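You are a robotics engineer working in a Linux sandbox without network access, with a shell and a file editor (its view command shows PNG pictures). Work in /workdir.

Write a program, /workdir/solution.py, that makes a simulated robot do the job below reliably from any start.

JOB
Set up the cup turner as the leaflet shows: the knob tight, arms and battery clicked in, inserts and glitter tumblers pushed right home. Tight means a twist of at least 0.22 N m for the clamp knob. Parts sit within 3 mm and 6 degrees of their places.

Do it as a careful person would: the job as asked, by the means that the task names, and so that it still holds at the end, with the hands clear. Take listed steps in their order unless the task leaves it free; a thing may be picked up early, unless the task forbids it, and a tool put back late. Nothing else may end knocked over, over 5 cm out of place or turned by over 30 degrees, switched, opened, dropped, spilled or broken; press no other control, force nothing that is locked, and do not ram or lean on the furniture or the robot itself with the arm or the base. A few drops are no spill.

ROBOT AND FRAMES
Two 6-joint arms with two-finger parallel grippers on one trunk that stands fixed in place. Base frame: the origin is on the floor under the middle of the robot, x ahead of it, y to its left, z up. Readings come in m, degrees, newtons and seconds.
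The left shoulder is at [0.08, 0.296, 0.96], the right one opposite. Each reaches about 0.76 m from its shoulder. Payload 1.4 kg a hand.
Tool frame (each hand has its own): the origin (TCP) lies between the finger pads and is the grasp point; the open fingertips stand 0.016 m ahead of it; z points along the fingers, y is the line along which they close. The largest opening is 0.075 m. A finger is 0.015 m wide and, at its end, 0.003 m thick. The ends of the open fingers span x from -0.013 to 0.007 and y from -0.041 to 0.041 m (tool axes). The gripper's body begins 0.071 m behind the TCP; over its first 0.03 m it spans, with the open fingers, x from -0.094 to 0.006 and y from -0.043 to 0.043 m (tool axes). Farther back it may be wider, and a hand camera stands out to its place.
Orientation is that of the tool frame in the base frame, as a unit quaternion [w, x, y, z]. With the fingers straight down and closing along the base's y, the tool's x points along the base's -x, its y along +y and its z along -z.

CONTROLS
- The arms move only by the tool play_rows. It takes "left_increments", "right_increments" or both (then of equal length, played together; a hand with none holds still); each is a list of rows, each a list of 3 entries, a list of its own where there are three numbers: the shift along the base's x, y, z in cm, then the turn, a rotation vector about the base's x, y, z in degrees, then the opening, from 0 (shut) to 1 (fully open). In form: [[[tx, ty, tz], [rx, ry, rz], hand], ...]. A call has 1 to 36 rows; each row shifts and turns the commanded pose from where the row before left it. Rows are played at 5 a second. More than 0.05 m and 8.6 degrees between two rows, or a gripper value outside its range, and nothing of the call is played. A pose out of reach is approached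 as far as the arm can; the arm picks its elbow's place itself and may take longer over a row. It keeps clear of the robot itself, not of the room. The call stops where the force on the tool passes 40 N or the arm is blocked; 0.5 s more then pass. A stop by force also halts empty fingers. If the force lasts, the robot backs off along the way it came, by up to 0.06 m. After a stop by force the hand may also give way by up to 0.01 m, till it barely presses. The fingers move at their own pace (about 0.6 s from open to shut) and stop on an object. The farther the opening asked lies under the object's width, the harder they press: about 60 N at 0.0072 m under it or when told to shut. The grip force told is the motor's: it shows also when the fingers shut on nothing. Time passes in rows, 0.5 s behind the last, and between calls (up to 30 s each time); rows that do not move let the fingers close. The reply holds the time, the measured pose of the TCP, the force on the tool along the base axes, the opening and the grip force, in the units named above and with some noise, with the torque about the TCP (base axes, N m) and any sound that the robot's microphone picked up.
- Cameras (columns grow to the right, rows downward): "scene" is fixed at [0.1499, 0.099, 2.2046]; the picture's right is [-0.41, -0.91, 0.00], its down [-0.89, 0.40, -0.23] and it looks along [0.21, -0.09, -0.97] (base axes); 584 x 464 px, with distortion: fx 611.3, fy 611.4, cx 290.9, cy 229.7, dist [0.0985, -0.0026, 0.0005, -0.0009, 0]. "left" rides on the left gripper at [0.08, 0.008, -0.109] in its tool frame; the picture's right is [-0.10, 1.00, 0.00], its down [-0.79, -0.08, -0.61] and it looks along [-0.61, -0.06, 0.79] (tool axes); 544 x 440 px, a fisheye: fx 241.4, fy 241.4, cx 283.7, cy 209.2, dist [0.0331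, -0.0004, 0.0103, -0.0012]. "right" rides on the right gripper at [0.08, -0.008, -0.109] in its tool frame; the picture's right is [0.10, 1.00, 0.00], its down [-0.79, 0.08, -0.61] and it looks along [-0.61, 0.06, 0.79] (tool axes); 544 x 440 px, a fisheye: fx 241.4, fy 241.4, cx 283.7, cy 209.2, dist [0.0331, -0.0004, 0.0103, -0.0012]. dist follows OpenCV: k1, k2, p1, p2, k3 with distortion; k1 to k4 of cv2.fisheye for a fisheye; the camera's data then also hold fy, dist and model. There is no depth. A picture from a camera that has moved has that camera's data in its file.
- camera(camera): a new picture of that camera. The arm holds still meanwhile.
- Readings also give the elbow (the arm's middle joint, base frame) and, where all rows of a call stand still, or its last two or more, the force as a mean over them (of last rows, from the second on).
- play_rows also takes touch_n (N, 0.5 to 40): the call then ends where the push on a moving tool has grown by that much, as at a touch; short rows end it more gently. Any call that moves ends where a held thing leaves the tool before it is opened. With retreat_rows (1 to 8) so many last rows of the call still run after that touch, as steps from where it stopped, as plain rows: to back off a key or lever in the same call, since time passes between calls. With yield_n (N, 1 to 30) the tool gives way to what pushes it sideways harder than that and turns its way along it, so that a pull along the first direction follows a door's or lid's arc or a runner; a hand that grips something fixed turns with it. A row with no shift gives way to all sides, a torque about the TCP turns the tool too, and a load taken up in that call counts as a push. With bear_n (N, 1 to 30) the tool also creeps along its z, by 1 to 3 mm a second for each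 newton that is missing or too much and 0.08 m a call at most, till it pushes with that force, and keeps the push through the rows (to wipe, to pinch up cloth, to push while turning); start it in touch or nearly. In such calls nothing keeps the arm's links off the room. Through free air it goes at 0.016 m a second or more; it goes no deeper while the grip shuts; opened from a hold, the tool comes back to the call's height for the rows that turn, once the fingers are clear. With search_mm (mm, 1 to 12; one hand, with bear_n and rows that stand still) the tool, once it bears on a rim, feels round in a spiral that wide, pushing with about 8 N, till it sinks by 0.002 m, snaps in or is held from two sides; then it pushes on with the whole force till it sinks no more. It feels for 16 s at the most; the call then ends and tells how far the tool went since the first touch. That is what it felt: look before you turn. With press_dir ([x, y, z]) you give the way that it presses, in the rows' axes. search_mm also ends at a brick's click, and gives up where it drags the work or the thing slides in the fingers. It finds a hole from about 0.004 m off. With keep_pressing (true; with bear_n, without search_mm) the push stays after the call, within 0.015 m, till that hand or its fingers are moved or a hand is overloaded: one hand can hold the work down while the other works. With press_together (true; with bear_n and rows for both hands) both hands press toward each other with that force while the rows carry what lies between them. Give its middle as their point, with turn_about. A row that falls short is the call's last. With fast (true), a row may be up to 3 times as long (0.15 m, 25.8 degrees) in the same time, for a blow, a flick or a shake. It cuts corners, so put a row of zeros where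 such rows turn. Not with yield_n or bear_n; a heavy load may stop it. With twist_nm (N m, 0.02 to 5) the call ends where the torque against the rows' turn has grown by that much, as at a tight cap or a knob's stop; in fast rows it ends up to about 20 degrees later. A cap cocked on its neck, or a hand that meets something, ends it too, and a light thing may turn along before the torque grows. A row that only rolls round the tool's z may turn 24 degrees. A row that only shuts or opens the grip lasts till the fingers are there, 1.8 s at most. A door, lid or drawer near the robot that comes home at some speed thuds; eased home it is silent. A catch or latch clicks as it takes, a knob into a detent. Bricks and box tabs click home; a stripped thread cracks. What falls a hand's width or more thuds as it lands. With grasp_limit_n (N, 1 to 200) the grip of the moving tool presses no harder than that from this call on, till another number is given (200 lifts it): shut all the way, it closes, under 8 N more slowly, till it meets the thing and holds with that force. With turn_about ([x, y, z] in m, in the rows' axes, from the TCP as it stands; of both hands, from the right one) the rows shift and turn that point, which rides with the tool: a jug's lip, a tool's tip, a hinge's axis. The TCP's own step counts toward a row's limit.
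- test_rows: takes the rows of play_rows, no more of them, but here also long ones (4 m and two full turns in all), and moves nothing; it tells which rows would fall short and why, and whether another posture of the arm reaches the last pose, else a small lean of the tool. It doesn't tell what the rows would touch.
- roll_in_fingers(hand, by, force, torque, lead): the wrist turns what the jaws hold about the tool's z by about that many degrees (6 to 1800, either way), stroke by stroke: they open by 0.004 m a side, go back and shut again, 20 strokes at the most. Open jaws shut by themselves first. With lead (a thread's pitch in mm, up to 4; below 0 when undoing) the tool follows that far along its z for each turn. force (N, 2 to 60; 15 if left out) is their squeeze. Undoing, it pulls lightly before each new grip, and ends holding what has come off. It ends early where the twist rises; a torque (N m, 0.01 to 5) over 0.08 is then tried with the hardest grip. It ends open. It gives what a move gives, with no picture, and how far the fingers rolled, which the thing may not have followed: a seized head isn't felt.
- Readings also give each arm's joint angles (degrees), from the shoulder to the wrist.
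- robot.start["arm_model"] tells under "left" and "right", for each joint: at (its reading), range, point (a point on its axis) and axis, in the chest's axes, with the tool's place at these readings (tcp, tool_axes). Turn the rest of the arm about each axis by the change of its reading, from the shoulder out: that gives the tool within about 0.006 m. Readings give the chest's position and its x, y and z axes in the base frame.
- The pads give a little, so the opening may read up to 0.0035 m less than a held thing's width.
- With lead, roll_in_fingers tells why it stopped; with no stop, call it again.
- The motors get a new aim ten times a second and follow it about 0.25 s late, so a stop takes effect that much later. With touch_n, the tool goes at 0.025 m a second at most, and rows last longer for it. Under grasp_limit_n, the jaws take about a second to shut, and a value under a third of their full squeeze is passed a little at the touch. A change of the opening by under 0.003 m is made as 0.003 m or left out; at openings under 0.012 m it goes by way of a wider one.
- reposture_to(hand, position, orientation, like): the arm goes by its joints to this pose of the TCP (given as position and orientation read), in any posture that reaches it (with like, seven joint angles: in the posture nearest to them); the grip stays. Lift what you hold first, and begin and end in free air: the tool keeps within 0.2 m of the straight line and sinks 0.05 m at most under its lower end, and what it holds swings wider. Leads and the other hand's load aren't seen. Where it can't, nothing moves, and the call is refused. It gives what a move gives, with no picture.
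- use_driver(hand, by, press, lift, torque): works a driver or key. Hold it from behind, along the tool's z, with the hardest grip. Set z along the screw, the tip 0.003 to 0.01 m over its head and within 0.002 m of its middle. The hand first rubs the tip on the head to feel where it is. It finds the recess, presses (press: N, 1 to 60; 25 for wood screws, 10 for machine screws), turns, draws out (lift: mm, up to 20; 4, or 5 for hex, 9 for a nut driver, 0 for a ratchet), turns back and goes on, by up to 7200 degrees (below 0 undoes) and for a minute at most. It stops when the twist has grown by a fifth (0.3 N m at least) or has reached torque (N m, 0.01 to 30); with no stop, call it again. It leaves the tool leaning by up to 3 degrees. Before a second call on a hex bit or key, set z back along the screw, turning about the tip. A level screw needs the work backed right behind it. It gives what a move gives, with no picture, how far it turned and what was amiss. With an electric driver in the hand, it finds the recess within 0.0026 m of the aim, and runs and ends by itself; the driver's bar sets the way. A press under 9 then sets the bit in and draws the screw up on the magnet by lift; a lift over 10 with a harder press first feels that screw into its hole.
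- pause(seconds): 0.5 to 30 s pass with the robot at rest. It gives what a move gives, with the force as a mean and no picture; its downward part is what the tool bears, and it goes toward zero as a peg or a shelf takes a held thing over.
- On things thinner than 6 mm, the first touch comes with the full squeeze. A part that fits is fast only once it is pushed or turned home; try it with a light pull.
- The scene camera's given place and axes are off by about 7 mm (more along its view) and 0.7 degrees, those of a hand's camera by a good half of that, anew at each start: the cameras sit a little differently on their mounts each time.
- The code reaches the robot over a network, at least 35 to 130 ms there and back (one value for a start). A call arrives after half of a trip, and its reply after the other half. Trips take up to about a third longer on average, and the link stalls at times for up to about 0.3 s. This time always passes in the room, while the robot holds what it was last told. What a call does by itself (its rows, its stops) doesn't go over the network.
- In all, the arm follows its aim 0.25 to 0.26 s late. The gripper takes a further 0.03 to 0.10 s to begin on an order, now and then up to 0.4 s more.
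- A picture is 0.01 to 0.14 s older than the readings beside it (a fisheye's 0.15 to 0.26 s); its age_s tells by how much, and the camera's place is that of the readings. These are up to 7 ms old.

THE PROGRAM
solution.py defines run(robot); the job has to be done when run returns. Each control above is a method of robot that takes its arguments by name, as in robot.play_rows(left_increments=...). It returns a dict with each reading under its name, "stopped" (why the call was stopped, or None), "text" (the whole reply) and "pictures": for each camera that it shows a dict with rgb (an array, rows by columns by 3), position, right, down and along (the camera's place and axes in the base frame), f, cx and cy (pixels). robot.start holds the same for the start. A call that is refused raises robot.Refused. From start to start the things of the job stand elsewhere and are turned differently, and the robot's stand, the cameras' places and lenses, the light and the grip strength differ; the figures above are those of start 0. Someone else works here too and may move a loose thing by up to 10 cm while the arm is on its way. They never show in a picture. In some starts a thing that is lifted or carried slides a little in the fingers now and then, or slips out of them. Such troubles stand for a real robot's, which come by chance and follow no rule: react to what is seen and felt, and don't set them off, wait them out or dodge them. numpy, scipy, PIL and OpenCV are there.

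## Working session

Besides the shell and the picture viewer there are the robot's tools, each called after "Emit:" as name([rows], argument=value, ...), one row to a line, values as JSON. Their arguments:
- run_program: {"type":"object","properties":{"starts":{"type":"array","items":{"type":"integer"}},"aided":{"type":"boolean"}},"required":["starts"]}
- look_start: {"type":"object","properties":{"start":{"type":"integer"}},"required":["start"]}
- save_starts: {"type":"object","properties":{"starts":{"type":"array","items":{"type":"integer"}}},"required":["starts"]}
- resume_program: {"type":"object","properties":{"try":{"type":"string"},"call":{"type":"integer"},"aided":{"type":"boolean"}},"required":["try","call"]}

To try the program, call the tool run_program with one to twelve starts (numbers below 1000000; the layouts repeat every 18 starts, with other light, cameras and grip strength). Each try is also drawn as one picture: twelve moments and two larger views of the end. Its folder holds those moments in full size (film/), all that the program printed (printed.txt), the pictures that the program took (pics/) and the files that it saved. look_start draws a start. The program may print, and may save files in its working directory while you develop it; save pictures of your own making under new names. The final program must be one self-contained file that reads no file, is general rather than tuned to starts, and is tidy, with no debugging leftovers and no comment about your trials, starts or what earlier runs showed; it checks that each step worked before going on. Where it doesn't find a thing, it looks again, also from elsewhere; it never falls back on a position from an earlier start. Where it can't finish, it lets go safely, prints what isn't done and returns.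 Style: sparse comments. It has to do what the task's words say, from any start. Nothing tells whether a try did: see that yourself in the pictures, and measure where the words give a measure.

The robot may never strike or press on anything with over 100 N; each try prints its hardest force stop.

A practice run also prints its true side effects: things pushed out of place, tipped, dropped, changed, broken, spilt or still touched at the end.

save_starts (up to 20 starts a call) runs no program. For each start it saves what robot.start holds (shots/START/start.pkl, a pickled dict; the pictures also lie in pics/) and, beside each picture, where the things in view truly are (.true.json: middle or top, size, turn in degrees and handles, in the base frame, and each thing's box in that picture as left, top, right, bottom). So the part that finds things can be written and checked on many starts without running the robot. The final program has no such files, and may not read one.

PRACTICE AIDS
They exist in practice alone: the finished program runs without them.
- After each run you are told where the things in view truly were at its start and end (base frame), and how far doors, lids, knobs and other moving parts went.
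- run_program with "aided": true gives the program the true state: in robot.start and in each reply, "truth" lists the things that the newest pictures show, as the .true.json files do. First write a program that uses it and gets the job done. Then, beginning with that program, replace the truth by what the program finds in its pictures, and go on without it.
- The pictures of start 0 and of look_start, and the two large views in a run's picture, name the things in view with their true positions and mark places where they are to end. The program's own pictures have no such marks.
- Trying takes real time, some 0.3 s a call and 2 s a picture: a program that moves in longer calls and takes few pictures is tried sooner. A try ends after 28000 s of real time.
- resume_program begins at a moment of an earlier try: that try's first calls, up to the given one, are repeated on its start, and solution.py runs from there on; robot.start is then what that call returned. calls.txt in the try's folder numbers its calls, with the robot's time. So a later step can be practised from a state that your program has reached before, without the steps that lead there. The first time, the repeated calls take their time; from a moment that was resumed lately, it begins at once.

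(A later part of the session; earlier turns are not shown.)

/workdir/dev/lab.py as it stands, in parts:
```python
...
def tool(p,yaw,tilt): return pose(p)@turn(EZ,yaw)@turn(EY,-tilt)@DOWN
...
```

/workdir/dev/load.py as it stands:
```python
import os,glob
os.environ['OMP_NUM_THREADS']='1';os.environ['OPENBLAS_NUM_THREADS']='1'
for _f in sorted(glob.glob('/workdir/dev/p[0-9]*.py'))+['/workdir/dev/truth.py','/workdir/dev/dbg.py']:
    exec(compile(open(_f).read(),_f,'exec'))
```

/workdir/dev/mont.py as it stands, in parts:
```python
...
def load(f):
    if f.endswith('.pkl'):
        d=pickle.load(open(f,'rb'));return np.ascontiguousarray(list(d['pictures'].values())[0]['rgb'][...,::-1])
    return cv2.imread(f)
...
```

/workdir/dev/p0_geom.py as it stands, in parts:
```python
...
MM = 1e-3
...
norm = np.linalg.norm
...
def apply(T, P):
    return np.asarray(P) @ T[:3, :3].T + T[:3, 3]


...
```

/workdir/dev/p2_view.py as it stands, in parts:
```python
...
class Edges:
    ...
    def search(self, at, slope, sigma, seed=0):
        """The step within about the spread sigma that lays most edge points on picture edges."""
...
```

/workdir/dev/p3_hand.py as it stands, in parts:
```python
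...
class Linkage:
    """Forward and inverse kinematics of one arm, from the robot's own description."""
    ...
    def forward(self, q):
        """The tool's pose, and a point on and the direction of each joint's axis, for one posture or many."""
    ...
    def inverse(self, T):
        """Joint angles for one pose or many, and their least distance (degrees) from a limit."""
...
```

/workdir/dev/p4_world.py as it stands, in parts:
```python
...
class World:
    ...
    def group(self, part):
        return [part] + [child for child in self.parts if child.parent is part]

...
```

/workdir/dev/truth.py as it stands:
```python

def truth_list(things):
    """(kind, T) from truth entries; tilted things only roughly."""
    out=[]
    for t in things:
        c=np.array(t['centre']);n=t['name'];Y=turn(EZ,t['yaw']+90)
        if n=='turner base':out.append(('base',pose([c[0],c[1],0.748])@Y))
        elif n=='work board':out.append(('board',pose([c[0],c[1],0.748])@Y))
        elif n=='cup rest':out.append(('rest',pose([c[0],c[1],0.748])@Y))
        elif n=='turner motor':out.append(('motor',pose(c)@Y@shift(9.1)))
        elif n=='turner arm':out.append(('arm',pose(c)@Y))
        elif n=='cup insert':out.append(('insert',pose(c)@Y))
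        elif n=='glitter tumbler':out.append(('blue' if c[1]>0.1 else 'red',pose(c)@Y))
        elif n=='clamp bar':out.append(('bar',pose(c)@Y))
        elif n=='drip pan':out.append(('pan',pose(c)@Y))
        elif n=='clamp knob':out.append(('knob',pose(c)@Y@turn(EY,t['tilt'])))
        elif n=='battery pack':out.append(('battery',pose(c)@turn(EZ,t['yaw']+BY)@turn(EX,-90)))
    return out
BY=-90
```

```bash
cd /workdir; cat > tmp/k4.py <<'EOF'
exec(open('/workdir/dev/load.py').read())
import re,collections
from scipy.optimize import minimize
np.set_printoptions(precision=3,suppress=True,linewidth=200)
D,s=pickle.load(open('runs/023_start15/D.pkl','rb'))
L={h:Linkage(s,h) for h in('left','right')}
print(L['left'].points,L['left'].wrist,L['left'].tool[:3,3],np.degrees(L['left'].range))
print(collections.Counter((d[0],re.search(r'row \d+: ([^;]*)',d[4]).group(1) if 'short' in d[4] else 'ok') for d in D))
TP=np.array([(-44.5,0,-185),(-44.5,0,-130),(-44.5,35,-80),(-44.5,-35,-80),(88,0,-120),(30,0,-125),(-20,0,-35),(0,0,0)])*MM
G=np.array([0]*5+[1]+[2]*4+[3]+[4,5,6,6,7,8,9,10])
def balls(h,T):
    P=L[h].forward(L[h].inverse(T)[0])[1]
    u=[P[1]+(P[2]-P[1])*k/5 for k in range(5)]+[P[2]+(P[3]-P[2])*k/5 for k in range(6)]
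    return np.vstack([u,apply(T,TP)])
X=[];Y=[]
for kind,a,pa,pb,txt in D:
    if kind!='pair':continue
    b='right' if a=='left' else 'left';m=re.search(r'\(row (\d+): ([^;]*)',txt)
    if m and 'other arm' not in m.group(2):continue
    k=int(m.group(1))-1 if m else None
    for i,y in ([(k-1,1),(k,-1)] if m else [(33,1)]):
        X.append(norm(balls(a,pa[i])[:,None]-balls(b,pb[i]),axis=2));Y.append(y)
X=np.array(X);Y=np.array(Y)
def marg(r):return (X-r[G][:,None]-r[G]).min((1,2))
r0=np.array([45,55,40,45,45,40,45,35,15,25,12])*MM
f=lambda r:(np.maximum(0.003-Y*marg(r),0)**2).sum()*1e3+((r-r0)**2).sum()*3
r=minimize(f,r0,method='Powell').x;print(r*1e3);m=marg(r)*1e3
print('fail margins',np.sort(m[Y<0])[-12:],'ok margins',np.sort(m[Y>0])[:12])
for kind,a,pa,pb,txt in D[:330]:
    m=re.search(r'\(row (\d+): ([^;]*)',txt)
    if kind=='one' and m and 'body' in m.group(2):
        k=int(m.group(1))-1;B=balls(a,pa[k]);d=np.hypot(np.maximum(B[5:,0]-0.13,0),np.maximum(B[5:,2]-0.89,0))-r[G][5:];j=d.argmin()+5
        print(a[0],j,B[j],'%.3f'%d.min(),'J1 %.0f'%np.degrees(L[a].inverse(pa[k])[0][0]),end=' | ' if k%2 else '\n')
EOF
python3 tmp/k4.py
```

```text
[[0.06  0.3   0.919]
 [0.077 0.29  0.96 ]
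 [0.13  0.261 1.217]
 [0.349 0.136 1.215]
 [0.384 0.117 1.141]
 [0.349 0.136 1.106]] [0.349 0.136 1.141] [0.306 0.137 0.974] [[-148.  173.]
 [ -88.  118.]
 [   2.  175.]
 [ -88.   88.]
 [   2.  178.]
 [-118.  118.]]
Counter({('one', 'ok'): 117, ('one', "the arm would meet the robot's body"): 82, ('pair', 'the arm would meet the other arm'): 81, ('pair', 'ok'): 66, ('pair', "the arm would meet the robot's body"): 3, ('one', 'the arm would meet the other arm'): 1})
[45.    85.939 56.731 54.826 72.527 34.173 20.896  3.817 -6.109 23.568  2.062]
fail margins [ 9.86  11.596 11.624 12.961 13.059 13.309 13.361 15.145 15.405 20.696 21.608 31.051] ok margins [-17.135 -17.083 -16.029 -13.795 -13.506 -12.223 -11.718 -10.887 -10.745 -10.632  -9.915  -7.336]
r 18 [ 0.231 -0.373  0.933] 0.108 J1 -14
l 18 [0.201 0.351 0.937] 0.083 J1 -13
r 13 [ 0.137 -0.018  0.895] -0.012 J1 67 | l 18 [0.214 0.39  0.93 ] 0.091 J1 -28 | r 15 [ 0.118 -0.119  0.909] 0.015 J1 59 | l 18 [0.177 0.224 0.917] 0.052 J1 -2 | r 18 [ 0.155 -0.298  0.907] 0.028 J1 7 | r 17 [ 0.218 -0.425  0.93 ] 0.073 J1 -49
l 18 [0.208 0.416 0.933] 0.087 J1 -13 | r 15 [0.134 0.099 0.871] -0.000 J1 64
l 17 [0.211 0.283 0.957] 0.081 J1 16 | r 15 [0.1   0.062 0.882] -0.004 J1 74
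l 17 [0.17  0.359 0.892] 0.017 J1 -29
r 15 [0.116 0.036 0.869] -0.004 J1 64 | r 15 [ 0.123 -0.332  0.94 ] 0.046 J1 1
l 15 [0.109 0.041 0.88 ] -0.004 J1 64 | l 15 [0.109 0.341 0.967] 0.073 J1 -6 | r 18 [ 0.198 -0.188  0.924] 0.074 J1 8
r 18 [ 0.218 -0.297  0.946] 0.102 J1 -6 | r 18 [ 0.222 -0.286  0.943] 0.104 J1 -1
l 15 [0.121 0.344 0.916] 0.023 J1 8
r 15 [0.109 0.013 0.88 ] -0.004 J1 65 | r 17 [0.125 0.06  0.909] -0.005 J1 83
l 15 [0.066 0.022 0.911] 0.017 J1 72 | l 18 [0.228 0.254 0.961] 0.119 J1 18
l 18 [0.143 0.42  0.895] 0.012 J1 -42 | l 15 [0.136 0.317 0.966] 0.073 J1 -5 | l 18 [0.133 0.414 0.918] 0.026 J1 -69
r 17 [ 0.172 -0.04   0.912] 0.024 J1 58 | l 18 [0.211 0.283 0.96 ] 0.105 J1 -0
r 17 [ 0.22  -0.358  0.921] 0.072 J1 -19 | l 15 [0.114 0.308 1.004] 0.110 J1 -24
r 18 [ 0.178 -0.235  0.915] 0.052 J1 35 | l 15 [0.099 0.09  0.87 ] -0.004 J1 61
l 15 [0.152 0.035 0.866] 0.018 J1 55 | l 15 [0.171 0.411 0.858] 0.037 J1 -15
r 17 [ 0.163 -0.459  0.904] 0.013 J1 -61 | l 17 [ 0.155 -0.127  0.915] 0.012 J1 75
r 15 [ 0.129 -0.328  0.97 ] 0.077 J1 -25 | l 18 [0.236 0.277 0.948] 0.119 J1 11 | l 17 [0.245 0.339 0.924] 0.097 J1 -12
r 18 [ 0.201 -0.398  0.916] 0.074 J1 -26
l 18 [0.23  0.309 0.909] 0.100 J1 -6 | r 18 [ 0.158 -0.42   0.913] 0.035 J1 -43 | r 15 [ 0.118 -0.312  0.987] 0.094 J1 14
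r 17 [ 0.178 -0.021  0.899] 0.025 J1 53
l 15 [0.175 0.302 0.855] 0.042 J1 4
l 18 [0.208 0.155 0.924] 0.083 J1 21
r 15 [ 0.139 -0.096  0.858] 0.005 J1 72
l 15 [0.122 0.339 0.962] 0.069 J1 -21
l 17 [0.208 0.244 0.91 ] 0.057 J1 15 | l 14 [ 0.165 -0.203  0.9  ] 0.015 J1 71 | l 15 [0.117 0.303 0.983] 0.089 J1 32
l 17 [ 0.18  -0.052  0.904] 0.028 J1 67
r 18 [ 0.17  -0.241  0.896] 0.039 J1 -3 | l 15 [0.112 0.312 1.009] 0.115 J1 -1
r 15 [ 0.126 -0.287  0.991] 0.097 J1 -2
l 18 [0.208 0.216 0.911] 0.079 J1 21
r 15 [ 0.127 -0.294  0.988] 0.094 J1 20
r 13 [0.182 0.172 0.884] 0.031 J1 74 | r 15 [ 0.164 -0.25   0.86 ] 0.030 J1 27 | l 18 [0.214 0.24  0.94 ] 0.096 J1 15 | l 18 [0.21  0.419 0.949] 0.097 J1 -29
r 17 [0.171 0.043 0.896] 0.018 J1 72 | l 17 [0.224 0.398 0.937] 0.082 J1 -21
r 15 [ 0.098 -0.362  0.947] 0.053 J1 -41 | l 18 [0.168 0.396 0.917] 0.045 J1 -42 | l 18 [0.213 0.26  0.915] 0.085 J1 15
r 18 [ 0.238 -0.312  0.943] 0.118 J1 -24 | r 15 [ 0.157 -0.125  0.868] 0.024 J1 58 | l 15 [0.094 0.06  0.878] -0.004 J1 59 | r 18 [ 0.185 -0.294  0.886] 0.053 J1 6
```

```bash
cd /workdir; wc -l dev/*.py; ls tmp | head -100; ls runs
```

```text
   40 dev/bundle.py
   38 dev/dbg.py
   43 dev/dims.py
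   36 dev/kin.py
   80 dev/lab.py
    4 dev/load.py
   16 dev/mont.py
  251 dev/p0_geom.py
  119 dev/p1_models.py
  213 dev/p2_view.py
  264 dev/p3_hand.py
  160 dev/p4_world.py
  166 dev/p5_grasp.py
   39 dev/p6a_seats.py
   92 dev/p6b_push.py
   88 dev/p7_job.py
   21 dev/show.py
   19 dev/truth.py
   39 dev/xlib.py
 1728 total
D.pkl
a.png
b.png
by.py
c.py
cams.pkl
dry.py
e1.py
e10.py
e11.py
e12.py
e13.py
e2.py
e3.py
e4.py
e5.py
e6.py
e7.py
e8.py
e9.py
f1.py
f2.py
f3.py
f4.py
f5.py
g0.png
g1.png
g2.png
hold.py
k1.py
k2.py
k3.py
k4.py
kin.pkl
mounts.pkl
r1.py
reach.py
rect.py
t1.py
t2.py
tab.py
z.py
002_start9
003_start0
004_start15
004_start2
005_start12
005_start17
005_start2
005_start8
006_start2
007_start11
008_start11
009_start15
010_start1
010_start21
011_start15
012_start15
013_start15
014_start15
015_start15
016_start15
017_start15
018_start15
019_start1
019_start15
020_start15
021_start15
022_start15
023_start15
```

```bash
cd /workdir; cat dev/p0_geom.py dev/p1_models.py
```

```text
import copy
import itertools

import cv2
import numpy as np
from scipy.linalg import block_diag
from scipy.ndimage import gaussian_filter1d, maximum_filter1d
from scipy.spatial import ConvexHull, cKDTree
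from scipy.spatial.transform import Rotation

MM = 1e-3
DEG = np.pi / 180
EX, EY, EZ = np.eye(3)
norm = np.linalg.norm


# ---------------------------------------------------------------- poses (4 x 4)

def pose(p=(0, 0, 0), R=np.eye(3)):
    T = np.zeros(np.broadcast_shapes(np.shape(p)[:-1], np.shape(R)[:-2]) + (4, 4))
    T[..., :3, :3], T[..., :3, 3], T[..., 3, 3] = R, p, 1
    return T


def shift(x=0.0, y=0.0, z=0.0):
    return pose((x * MM, y * MM, z * MM))


def rot(v):
    return cv2.Rodrigues(np.asarray(v, float).reshape(3, 1))[0]


def turn(axis, degrees):
    return pose(R=rot(np.asarray(axis, float) * degrees * DEG))


def rotvec(R):
    return Rotation.from_matrix(R[:3, :3]).as_rotvec()


def inv(T):
    return pose(-T[:3, :3].T @ T[:3, 3], T[:3, :3].T)


def apply(T, P):
    return np.asarray(P) @ T[:3, :3].T + T[:3, 3]


def exp6(d):
    return pose(d[:3], rot(d[3:]))


def log6(T):
    return np.r_[T[:3, 3], rotvec(T)]


def moved(T, d):
    return pose(T[:3, 3] + d, T[:3, :3])


def blend(A, B, s):
    return pose(A[:3, 3] + s * (B[:3, 3] - A[:3, 3]), rot(s * rotvec(B @ inv(A))) @ A[:3, :3])


def gap(A, B):
    """Distance (m) and angle (degrees) between two poses."""
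    return norm(A[:3, 3] - B[:3, 3]), norm(rotvec(inv(A) @ B)) / DEG


def heading(v):
    return np.arctan2(v[1], v[0]) / DEG


def wrap(a, period=360.0):
    return (a + period / 2) % period - period / 2


def unit(v):
    return v / np.maximum(norm(v, axis=-1, keepdims=True), 1e-12)


def adjoint(T):
    R, p = T[:3, :3], T[:3, 3]
    return np.block([[R, np.cross(p, R.T).T], [np.zeros((3, 3)), R]])


def spread(mm, degrees, within=np.eye(4)):
    """How far a pose may be off, as a matrix; the amounts are given along the axes of the frame within."""
    return adjoint(within) * np.r_[np.broadcast_to(mm, 3) * MM, np.broadcast_to(degrees, 3) * DEG]


def level(T):
    """The room's axes, seen from the pose T."""
    return pose(R=T[:3, :3].T)


# ---------------------------------------------------------------- shapes (given in mm)

COLOURS = {
    "none": (0.60, 0.60, 0.60), "wood": (0.80, 0.71, 0.54), "plate": (0.83, 0.73, 0.57),
    "board": (0.58, 0.69, 0.79), "rest": (0.55, 0.46, 0.32), "black": (0.13, 0.13, 0.13),
    "grey": (0.56, 0.59, 0.62), "white": (0.90, 0.90, 0.87), "metal": (0.62, 0.60, 0.56),
    "alu": (0.85, 0.86, 0.87), "pink": (0.88, 0.62, 0.69), "green": (0.30, 0.70, 0.36),
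    "bore": (0.08, 0.25, 0.10), "red": (0.55, 0.06, 0.08), "blue": (0.12, 0.25, 0.66),
    "orange": (0.92, 0.48, 0.15), "hand": (0.10, 0.10, 0.10),
}
MATERIAL = {name: i for i, name in enumerate(COLOURS)}
ALBEDO = np.array(list(COLOURS.values()))


class Solid:
    """A convex piece: its planes, points along its edges, and its axis if it is round."""

    def __init__(self, corners, material, edges=(), axis=None, step=3.0):
        self.corners = np.asarray(corners, float) * MM
        self.material = MATERIAL[material]
        planes = ConvexHull(self.corners).equations
        self.planes = planes[np.unique(planes.round(6), axis=0, return_index=True)[1]]
        self.axis = axis
        points, tangents = [np.zeros((0, 3))], [np.zeros((0, 3))]
        for a, b in edges:
            n = int(norm(b - a) / step + 0.537)
            if n:
                points.append((a + np.outer((np.arange(n) + 0.5) / n, b - a)) * MM)
                tangents.append(np.tile(unit(b - a), (n, 1)))
        self.points, self.tangents = np.vstack(points), np.vstack(tangents)


def box(x, y, z, material, step=3.0):
    c = np.array(list(itertools.product(x, y, z)), float)
    edges = [(c[i], c[i | k]) for i in range(8) for k in (1, 2, 4) if not i & k]
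    return Solid(c, material, edges, step=step)


def cylinder(axis, span, radii, material, centre=(0, 0, 0), rims=(0, 1)):
    radii = np.broadcast_to(radii, 2)
    u = np.roll(axis, 1)
    v = np.cross(axis, u)
    ends = [np.asarray(centre, float) + axis * s for s in span]

    def circle(n):
        a = (np.arange(n) + 0.5) * 2 * np.pi / n
        return np.outer(np.cos(a), u) + np.outer(np.sin(a), v)

    solid = Solid(np.vstack([e + r * circle(20) for e, r in zip(ends, radii)]), material,
                  axis=(ends[0] * MM, ends[1] * MM, radii * MM))
    for k in rims:
        ring = circle(int(max(14, radii[k] * 2 + 0.37)))
        solid.points = np.vstack([solid.points, (ends[k] + radii[k] * ring) * MM])
        solid.tangents = np.vstack([solid.tangents, np.cross(axis, ring)])
    return solid


def frame(x, y, z, wall, material):
    """Four walls round the opening x by y."""
    wx, wy = np.broadcast_to(wall, 2)
    long = (x[0] - wx, x[1] + wx)
    return [box(long, (y[0] - wy, y[0]), z, material), box(long, (y[1], y[1] + wy), z, material),
            box((x[0] - wx, x[0]), y, z, material), box((x[1], x[1] + wx), y, z, material)]


def about(centre, size):
    return centre - size / 2, centre + size / 2


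class Shape:
    def __init__(self, solids):
        self.solids = solids
        self.planes = np.vstack([s.planes for s in solids])
        self.starts = np.cumsum([0] + [len(s.planes) for s in solids[:-1]])
        self.owner = np.concatenate([[k] * len(s.planes) for k, s in enumerate(solids)])
        self.materials = np.array([s.material for s in solids])
        self.points = np.vstack([s.points for s in solids])
        self.tangents = np.vstack([s.tangents for s in solids])
        self.corners = np.vstack([s.corners for s in solids])
        self.centre = (self.corners.min(0) + self.corners.max(0)) / 2
        self.radius = norm(self.corners - self.centre, axis=1).max()

    def edges(self, eye):
        """Edge points and tangents, with the outlines of round pieces as seen from eye."""
        points, tangents = [self.points], [self.tangents]
        for a, b, radii in (s.axis for s in self.solids if s.axis):
            along = unit(b - a)
            out = eye - a - along * ((eye - a) @ along)
            c = radii.mean() / max(norm(out), 1e-6)
            n = int(norm(b - a) / (3 * MM) + 0.537)
            if c < 0.95 and n:
                s = ((np.arange(n) + 0.5) / n)[:, None]
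                for sign in (1, -1):
                    side = c * unit(out) + sign * np.sqrt(1 - c * c) * np.cross(along, unit(out))
                    p, q = a + radii[0] * side, b + radii[1] * side
                    points.append(p + s * (q - p))
                    tangents.append(np.tile(unit(q - p), (n, 1)))
        return np.vstack(points), np.vstack(tangents)

    def cast(self, eye, rays):
        """Distance, plane index of the first hit of each ray (inf where it misses)."""
        slope = rays @ self.planes[:, :3].T
        slope[np.abs(slope) < 1e-9] = 1e-9
        t = -(self.planes[:, :3] @ eye + self.planes[:, 3]) / slope
        entry = np.where(slope < 0, t, -np.inf)
        near = np.maximum.reduceat(entry, self.starts, axis=1)
        far = np.minimum.reduceat(np.where(slope > 0, t, np.inf), self.starts, axis=1)
        near[(near > far) | (near <= 0)] = np.inf
        first = near.argmin(1)
        plane = np.where(self.owner == first[:, None], entry, -np.inf).argmax(1)
        return near.min(1), plane

    def distance(self, points):
        """A lower bound of the distance of each point from the shape; below 0 inside."""
        d = points @ self.planes[:, :3].T + self.planes[:, 3]
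        return np.maximum.reduceat(d, self.starts, axis=1).min(1)


class Part:
    """A shape with a pose, which may ride on a parent: the base, a hand or a camera."""

    def __init__(self, kind, shape, local, parent=None):
        self.kind, self.shape, self.local, self.parent = kind, shape, local, parent
        self.slack = spread(0.01, 0.01)

    @property
    def T(self):
        return self.local if self.parent is None else self.parent.T @ self.local

    @T.setter
    def T(self, T):
        self.local = T if self.parent is None else inv(self.parent.T) @ T

    def attach(self, parent):
        T, self.parent = self.T, parent
        self.T = T


def cast(parts, eye, rays):
    """Distance, part index, material and surface normal that each ray meets first."""
    n = len(rays)
    depth, who, material, normal = np.full(n, np.inf), np.full(n, -1), np.zeros(n, int), np.zeros((n, 3))
    for k, part in enumerate(parts):
        shape, T = part.shape, part.T
        R, to = T[:3, :3], apply(T, shape.centre) - eye
        along = rays @ to
        near = np.nonzero((to @ to - along ** 2 < shape.radius ** 2) & (along > -shape.radius))[0]
        if len(near):
            t, plane = shape.cast(apply(inv(T), eye), rays[near] @ R)
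            hit = t < depth[near]
            i, plane = near[hit], plane[hit]
            depth[i], who[i] = t[hit], k
            material[i], normal[i] = shape.materials[shape.owner[plane]], shape.planes[plane, :3] @ R.T
    return depth, who, material, normal


# ---------------------------------------------------------------- the kit
# Each part's frame is that of its place on the base: x towards the motors, y left, z up.

BLOCK_X, POST_Y, STATIONS = 62.4, 20.0, (68.0, -28.0)
PLATE_TOP, POCKET_FLOOR, POST_TOP, STUD_TOP = 17.4, 32.0, 102.0, 118.0
PAN_X, DOCK = -31.5, (62.2, -92.5)
BOARD_SIZE, BOARD_THICKNESS, TABLE_LEVEL = (340.0, 820.0), 8.0, 0.74


def block(x, y, z, material="none"):
    return Solid(list(itertools.product(x, y, z)), material)


def base_solids():
    solids = [box(about(0, 190), about(0, 236), (2, PLATE_TOP), "plate")]
    outer, inner, z = about(BLOCK_X, 63.4), about(BLOCK_X, 52), (PLATE_TOP, 46)
    left, right = (about(y, 48) for y in STATIONS)
    for y in ((POST_Y - 80, right[0]), (right[1], left[0]), (left[1], POST_Y + 80)):
        solids.append(box(outer, y, z, "black"))
    for y in (left, right):
        solids += [box((outer[0], inner[0]), y, z, "black"), box((inner[1], outer[1]), y, z, "black"),
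                   box(inner, y, (PLATE_TOP, POCKET_FLOOR), "black")]
    solids += [box(about(BLOCK_X, 14), about(POST_Y, 14), (46, POST_TOP), "metal"),
               cylinder(EZ, (POST_TOP, STUD_TOP), 2.6, "metal", (BLOCK_X, POST_Y, 0))]
    for y in STATIONS:
        solids += frame(about(PAN_X, 105.1), about(y, 59), (PLATE_TOP, 18.7), 4.9, "black")
    return solids + frame(about(DOCK[0], 46), about(DOCK[1], 31.6), (PLATE_TOP, 29.6), 2.4, "black")


def knob_solids():
    lobe = np.array([(0, 0), (12.3, -7.1), (16.6, -2.4), (16.6, 2.4), (12.3, 7.1)])
    solids = [cylinder(EZ, (-10.5, -0.5), 9.2, "black")]
    for k in range(6):
        outline = lobe @ turn(EZ, 60 * k)[:2, :2]
        low, high = (np.c_[outline, np.full(5, z)] for z in (-0.5, 10.2))
        edges = [(ring[i], ring[i + 1]) for ring in (low, high) for i in (1, 2, 3)]
        solids.append(Solid(np.vstack([low, high]), "black", edges + [(low[i], high[i]) for i in (2, 3)], step=2))
    return solids


def tumbler_solids(colour):
    return [cylinder(EX, (-49.8, 50), (27.9, 28.4), colour), cylinder(EX, (-50, -49.8), 27.9, "metal", rims=())]


def finger_solids(sign, with_edges):
    levels = [(16, 6.3, -5.7, 2.8, 0), (-10.8, 6.4, -28.6, 7.5, 0.7), (-44, 6.6, -52.3, 21.3, 2.4), (-56, 7, -94, 27, 3)]
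    rings = [np.array([(front, sign * pad, z), (front, sign * thick, z), (back, sign * (pad + thick / 2), z),
                       (back, sign * pad, z)]) for z, front, back, thick, pad in levels]
    solids = []
    for k, (a, b) in enumerate(zip(rings, rings[1:])):
        edges = [(a[i], b[i]) for i in (0, 1, 3)] + [(a[0], a[1]), (a[0], a[3])] * (k == 0)
        solids.append(Solid(np.vstack([a, b]), "hand", edges if with_edges and k < 2 else (), step=1.5))
    return solids


SHAPES = {kind: Shape(solids) for kind, solids in {
    "base": base_solids(),
    "motor": [box((-24.8, 24.8), about(0, 46), about(0, 62), "grey"),
              box((-43, -24.8), about(0, 8), about(9, 8), "metal"),
              cylinder(EX, (-25, -24.8), 14.8, "black", (0, 0, 9), rims=(0,))],
    "bar": frame(about(0, 15.2), about(0, 15.2), (-5, 5), (6.1, 67.1), "alu"),
    "knob": knob_solids(),
    "pan": frame(about(0, 100), about(0, 54), about(0, 17), 2, "pink")
    + [box(about(0, 100), about(0, 54), (-8.5, -6.5), "pink")],
    "arm": [box((29.5, 52.5), about(0, 24), about(0, 24), "white"), cylinder(EX, (-52.5, 29.5), 7.9, "white"),
            cylinder(EX, (-2.6, 1.7), 11.9, "white")],
    "insert": [cylinder(EX, (-24.2, 24.2), 25, "green"), cylinder(EX, (-26, -24.2), (22.6, 25), "green", rims=(0,)),
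               cylinder(EX, (24.2, 26), (25, 22.6), "green", rims=(1,)), cylinder(EX, (-26.1, 26.1), 8.6, "bore")],
    "red": tumbler_solids("red"),
    "blue": tumbler_solids("blue"),
    "battery": [box(about(0, 44), about(0, 30), about(0, 42), "orange"),
                box(about(0, 35.5), (-15.1, -14), about(8, 15), "black")],
    "rest": [box(about(0, 200), (-28, -15), (0, 11), "rest"), box(about(0, 200), (15, 28), (0, 11), "rest"),
             block(about(0, 200), (-15, 15), (0, 3), "rest")],
    "board": [box(*(about(0, s) for s in BOARD_SIZE), (-0.5, 0), "board", step=6),
              block(*(about(0, s) for s in BOARD_SIZE), (-BOARD_THICKNESS, -0.5), "rest")],
    "table": [block((-210, 600), (-610, 620), (-40, -BOARD_THICKNESS), "wood")],
    "finger+": finger_solids(1, True),
    "finger-": finger_solids(-1, True),
    "palm": [block((-95, 8), (-66, 66), (-100, -50), "hand")],
    "wrist": [cylinder(EZ, (-140, -100), 31, "hand", (-44.5, 0, 0)), cylinder(EZ, (-270, -140), 48, "hand", (-44.5, 0, 0)),
              block((66, 110), (-25, 25), (-143, -99), "hand"), block((-15, 70), (-10, 10), (-135, -115), "hand")],
    "leaflet": [Solid([(x, y, z) for y in (-290, 290) for x, z in ((205, -8), (400, -8), (290, 270), (400, 270))], "white")],
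    "wall": [block((-600, 600), (-700, -605), (-50, 800))],
    "backdrop": [block((-2000, 2000), (-2000, 2000), (200, 300), "white"),
                 block((-300, -200), (-2000, 2000), (-2000, 2000), "white")],
}.items()}


def new_part(kind, T, parent=None):
    return Part(kind, SHAPES[kind], T, parent)


def skin(solids, step):
    """Points spread over the surface of some solids."""
    points = []
    for solid in solids:
        for a, b, c in solid.corners[ConvexHull(solid.corners).simplices]:
            n = int(max(norm(b - a), norm(c - a), norm(c - b)) / (step * MM)) + 1
            u, v = (g.ravel()[:, None] / n for g in np.mgrid[:n + 1, :n + 1])
            points.append((a + u * (b - a) + v * (c - a))[(u + v)[:, 0] < 1 + 1e-9])
    points = np.vstack([s.corners for s in solids] + points)
    return points[np.unique(np.floor(points / (0.8 * step * MM)), axis=0, return_index=True)[1]]


FINGER_SKIN = {s: np.vstack([skin(finger_solids(s, False)[:1], 6), skin(finger_solids(s, False)[1:], 11)]) for s in (1, -1)}
BODY_SKIN = np.vstack([skin([block((-95, 8), (-45, 45), (-100, -56))], 13), skin(SHAPES["wrist"].solids, 18)])
SKINS = {kind: skin(SHAPES[kind].solids, 8) for kind in
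         ("base", "motor", "bar", "knob", "pan", "arm", "insert", "red", "blue", "battery", "rest")}


def finger_skin(width):
    return np.vstack([FINGER_SKIN[s] + s * width / 2 * EY for s in (1, -1)])


def gripper_parts(T, width, parent=None):
    return [new_part(kind, T @ pose(side * width / 2 * EY), parent)
            for kind, side in (("finger+", 1), ("finger-", -1), ("palm", 0))]
```

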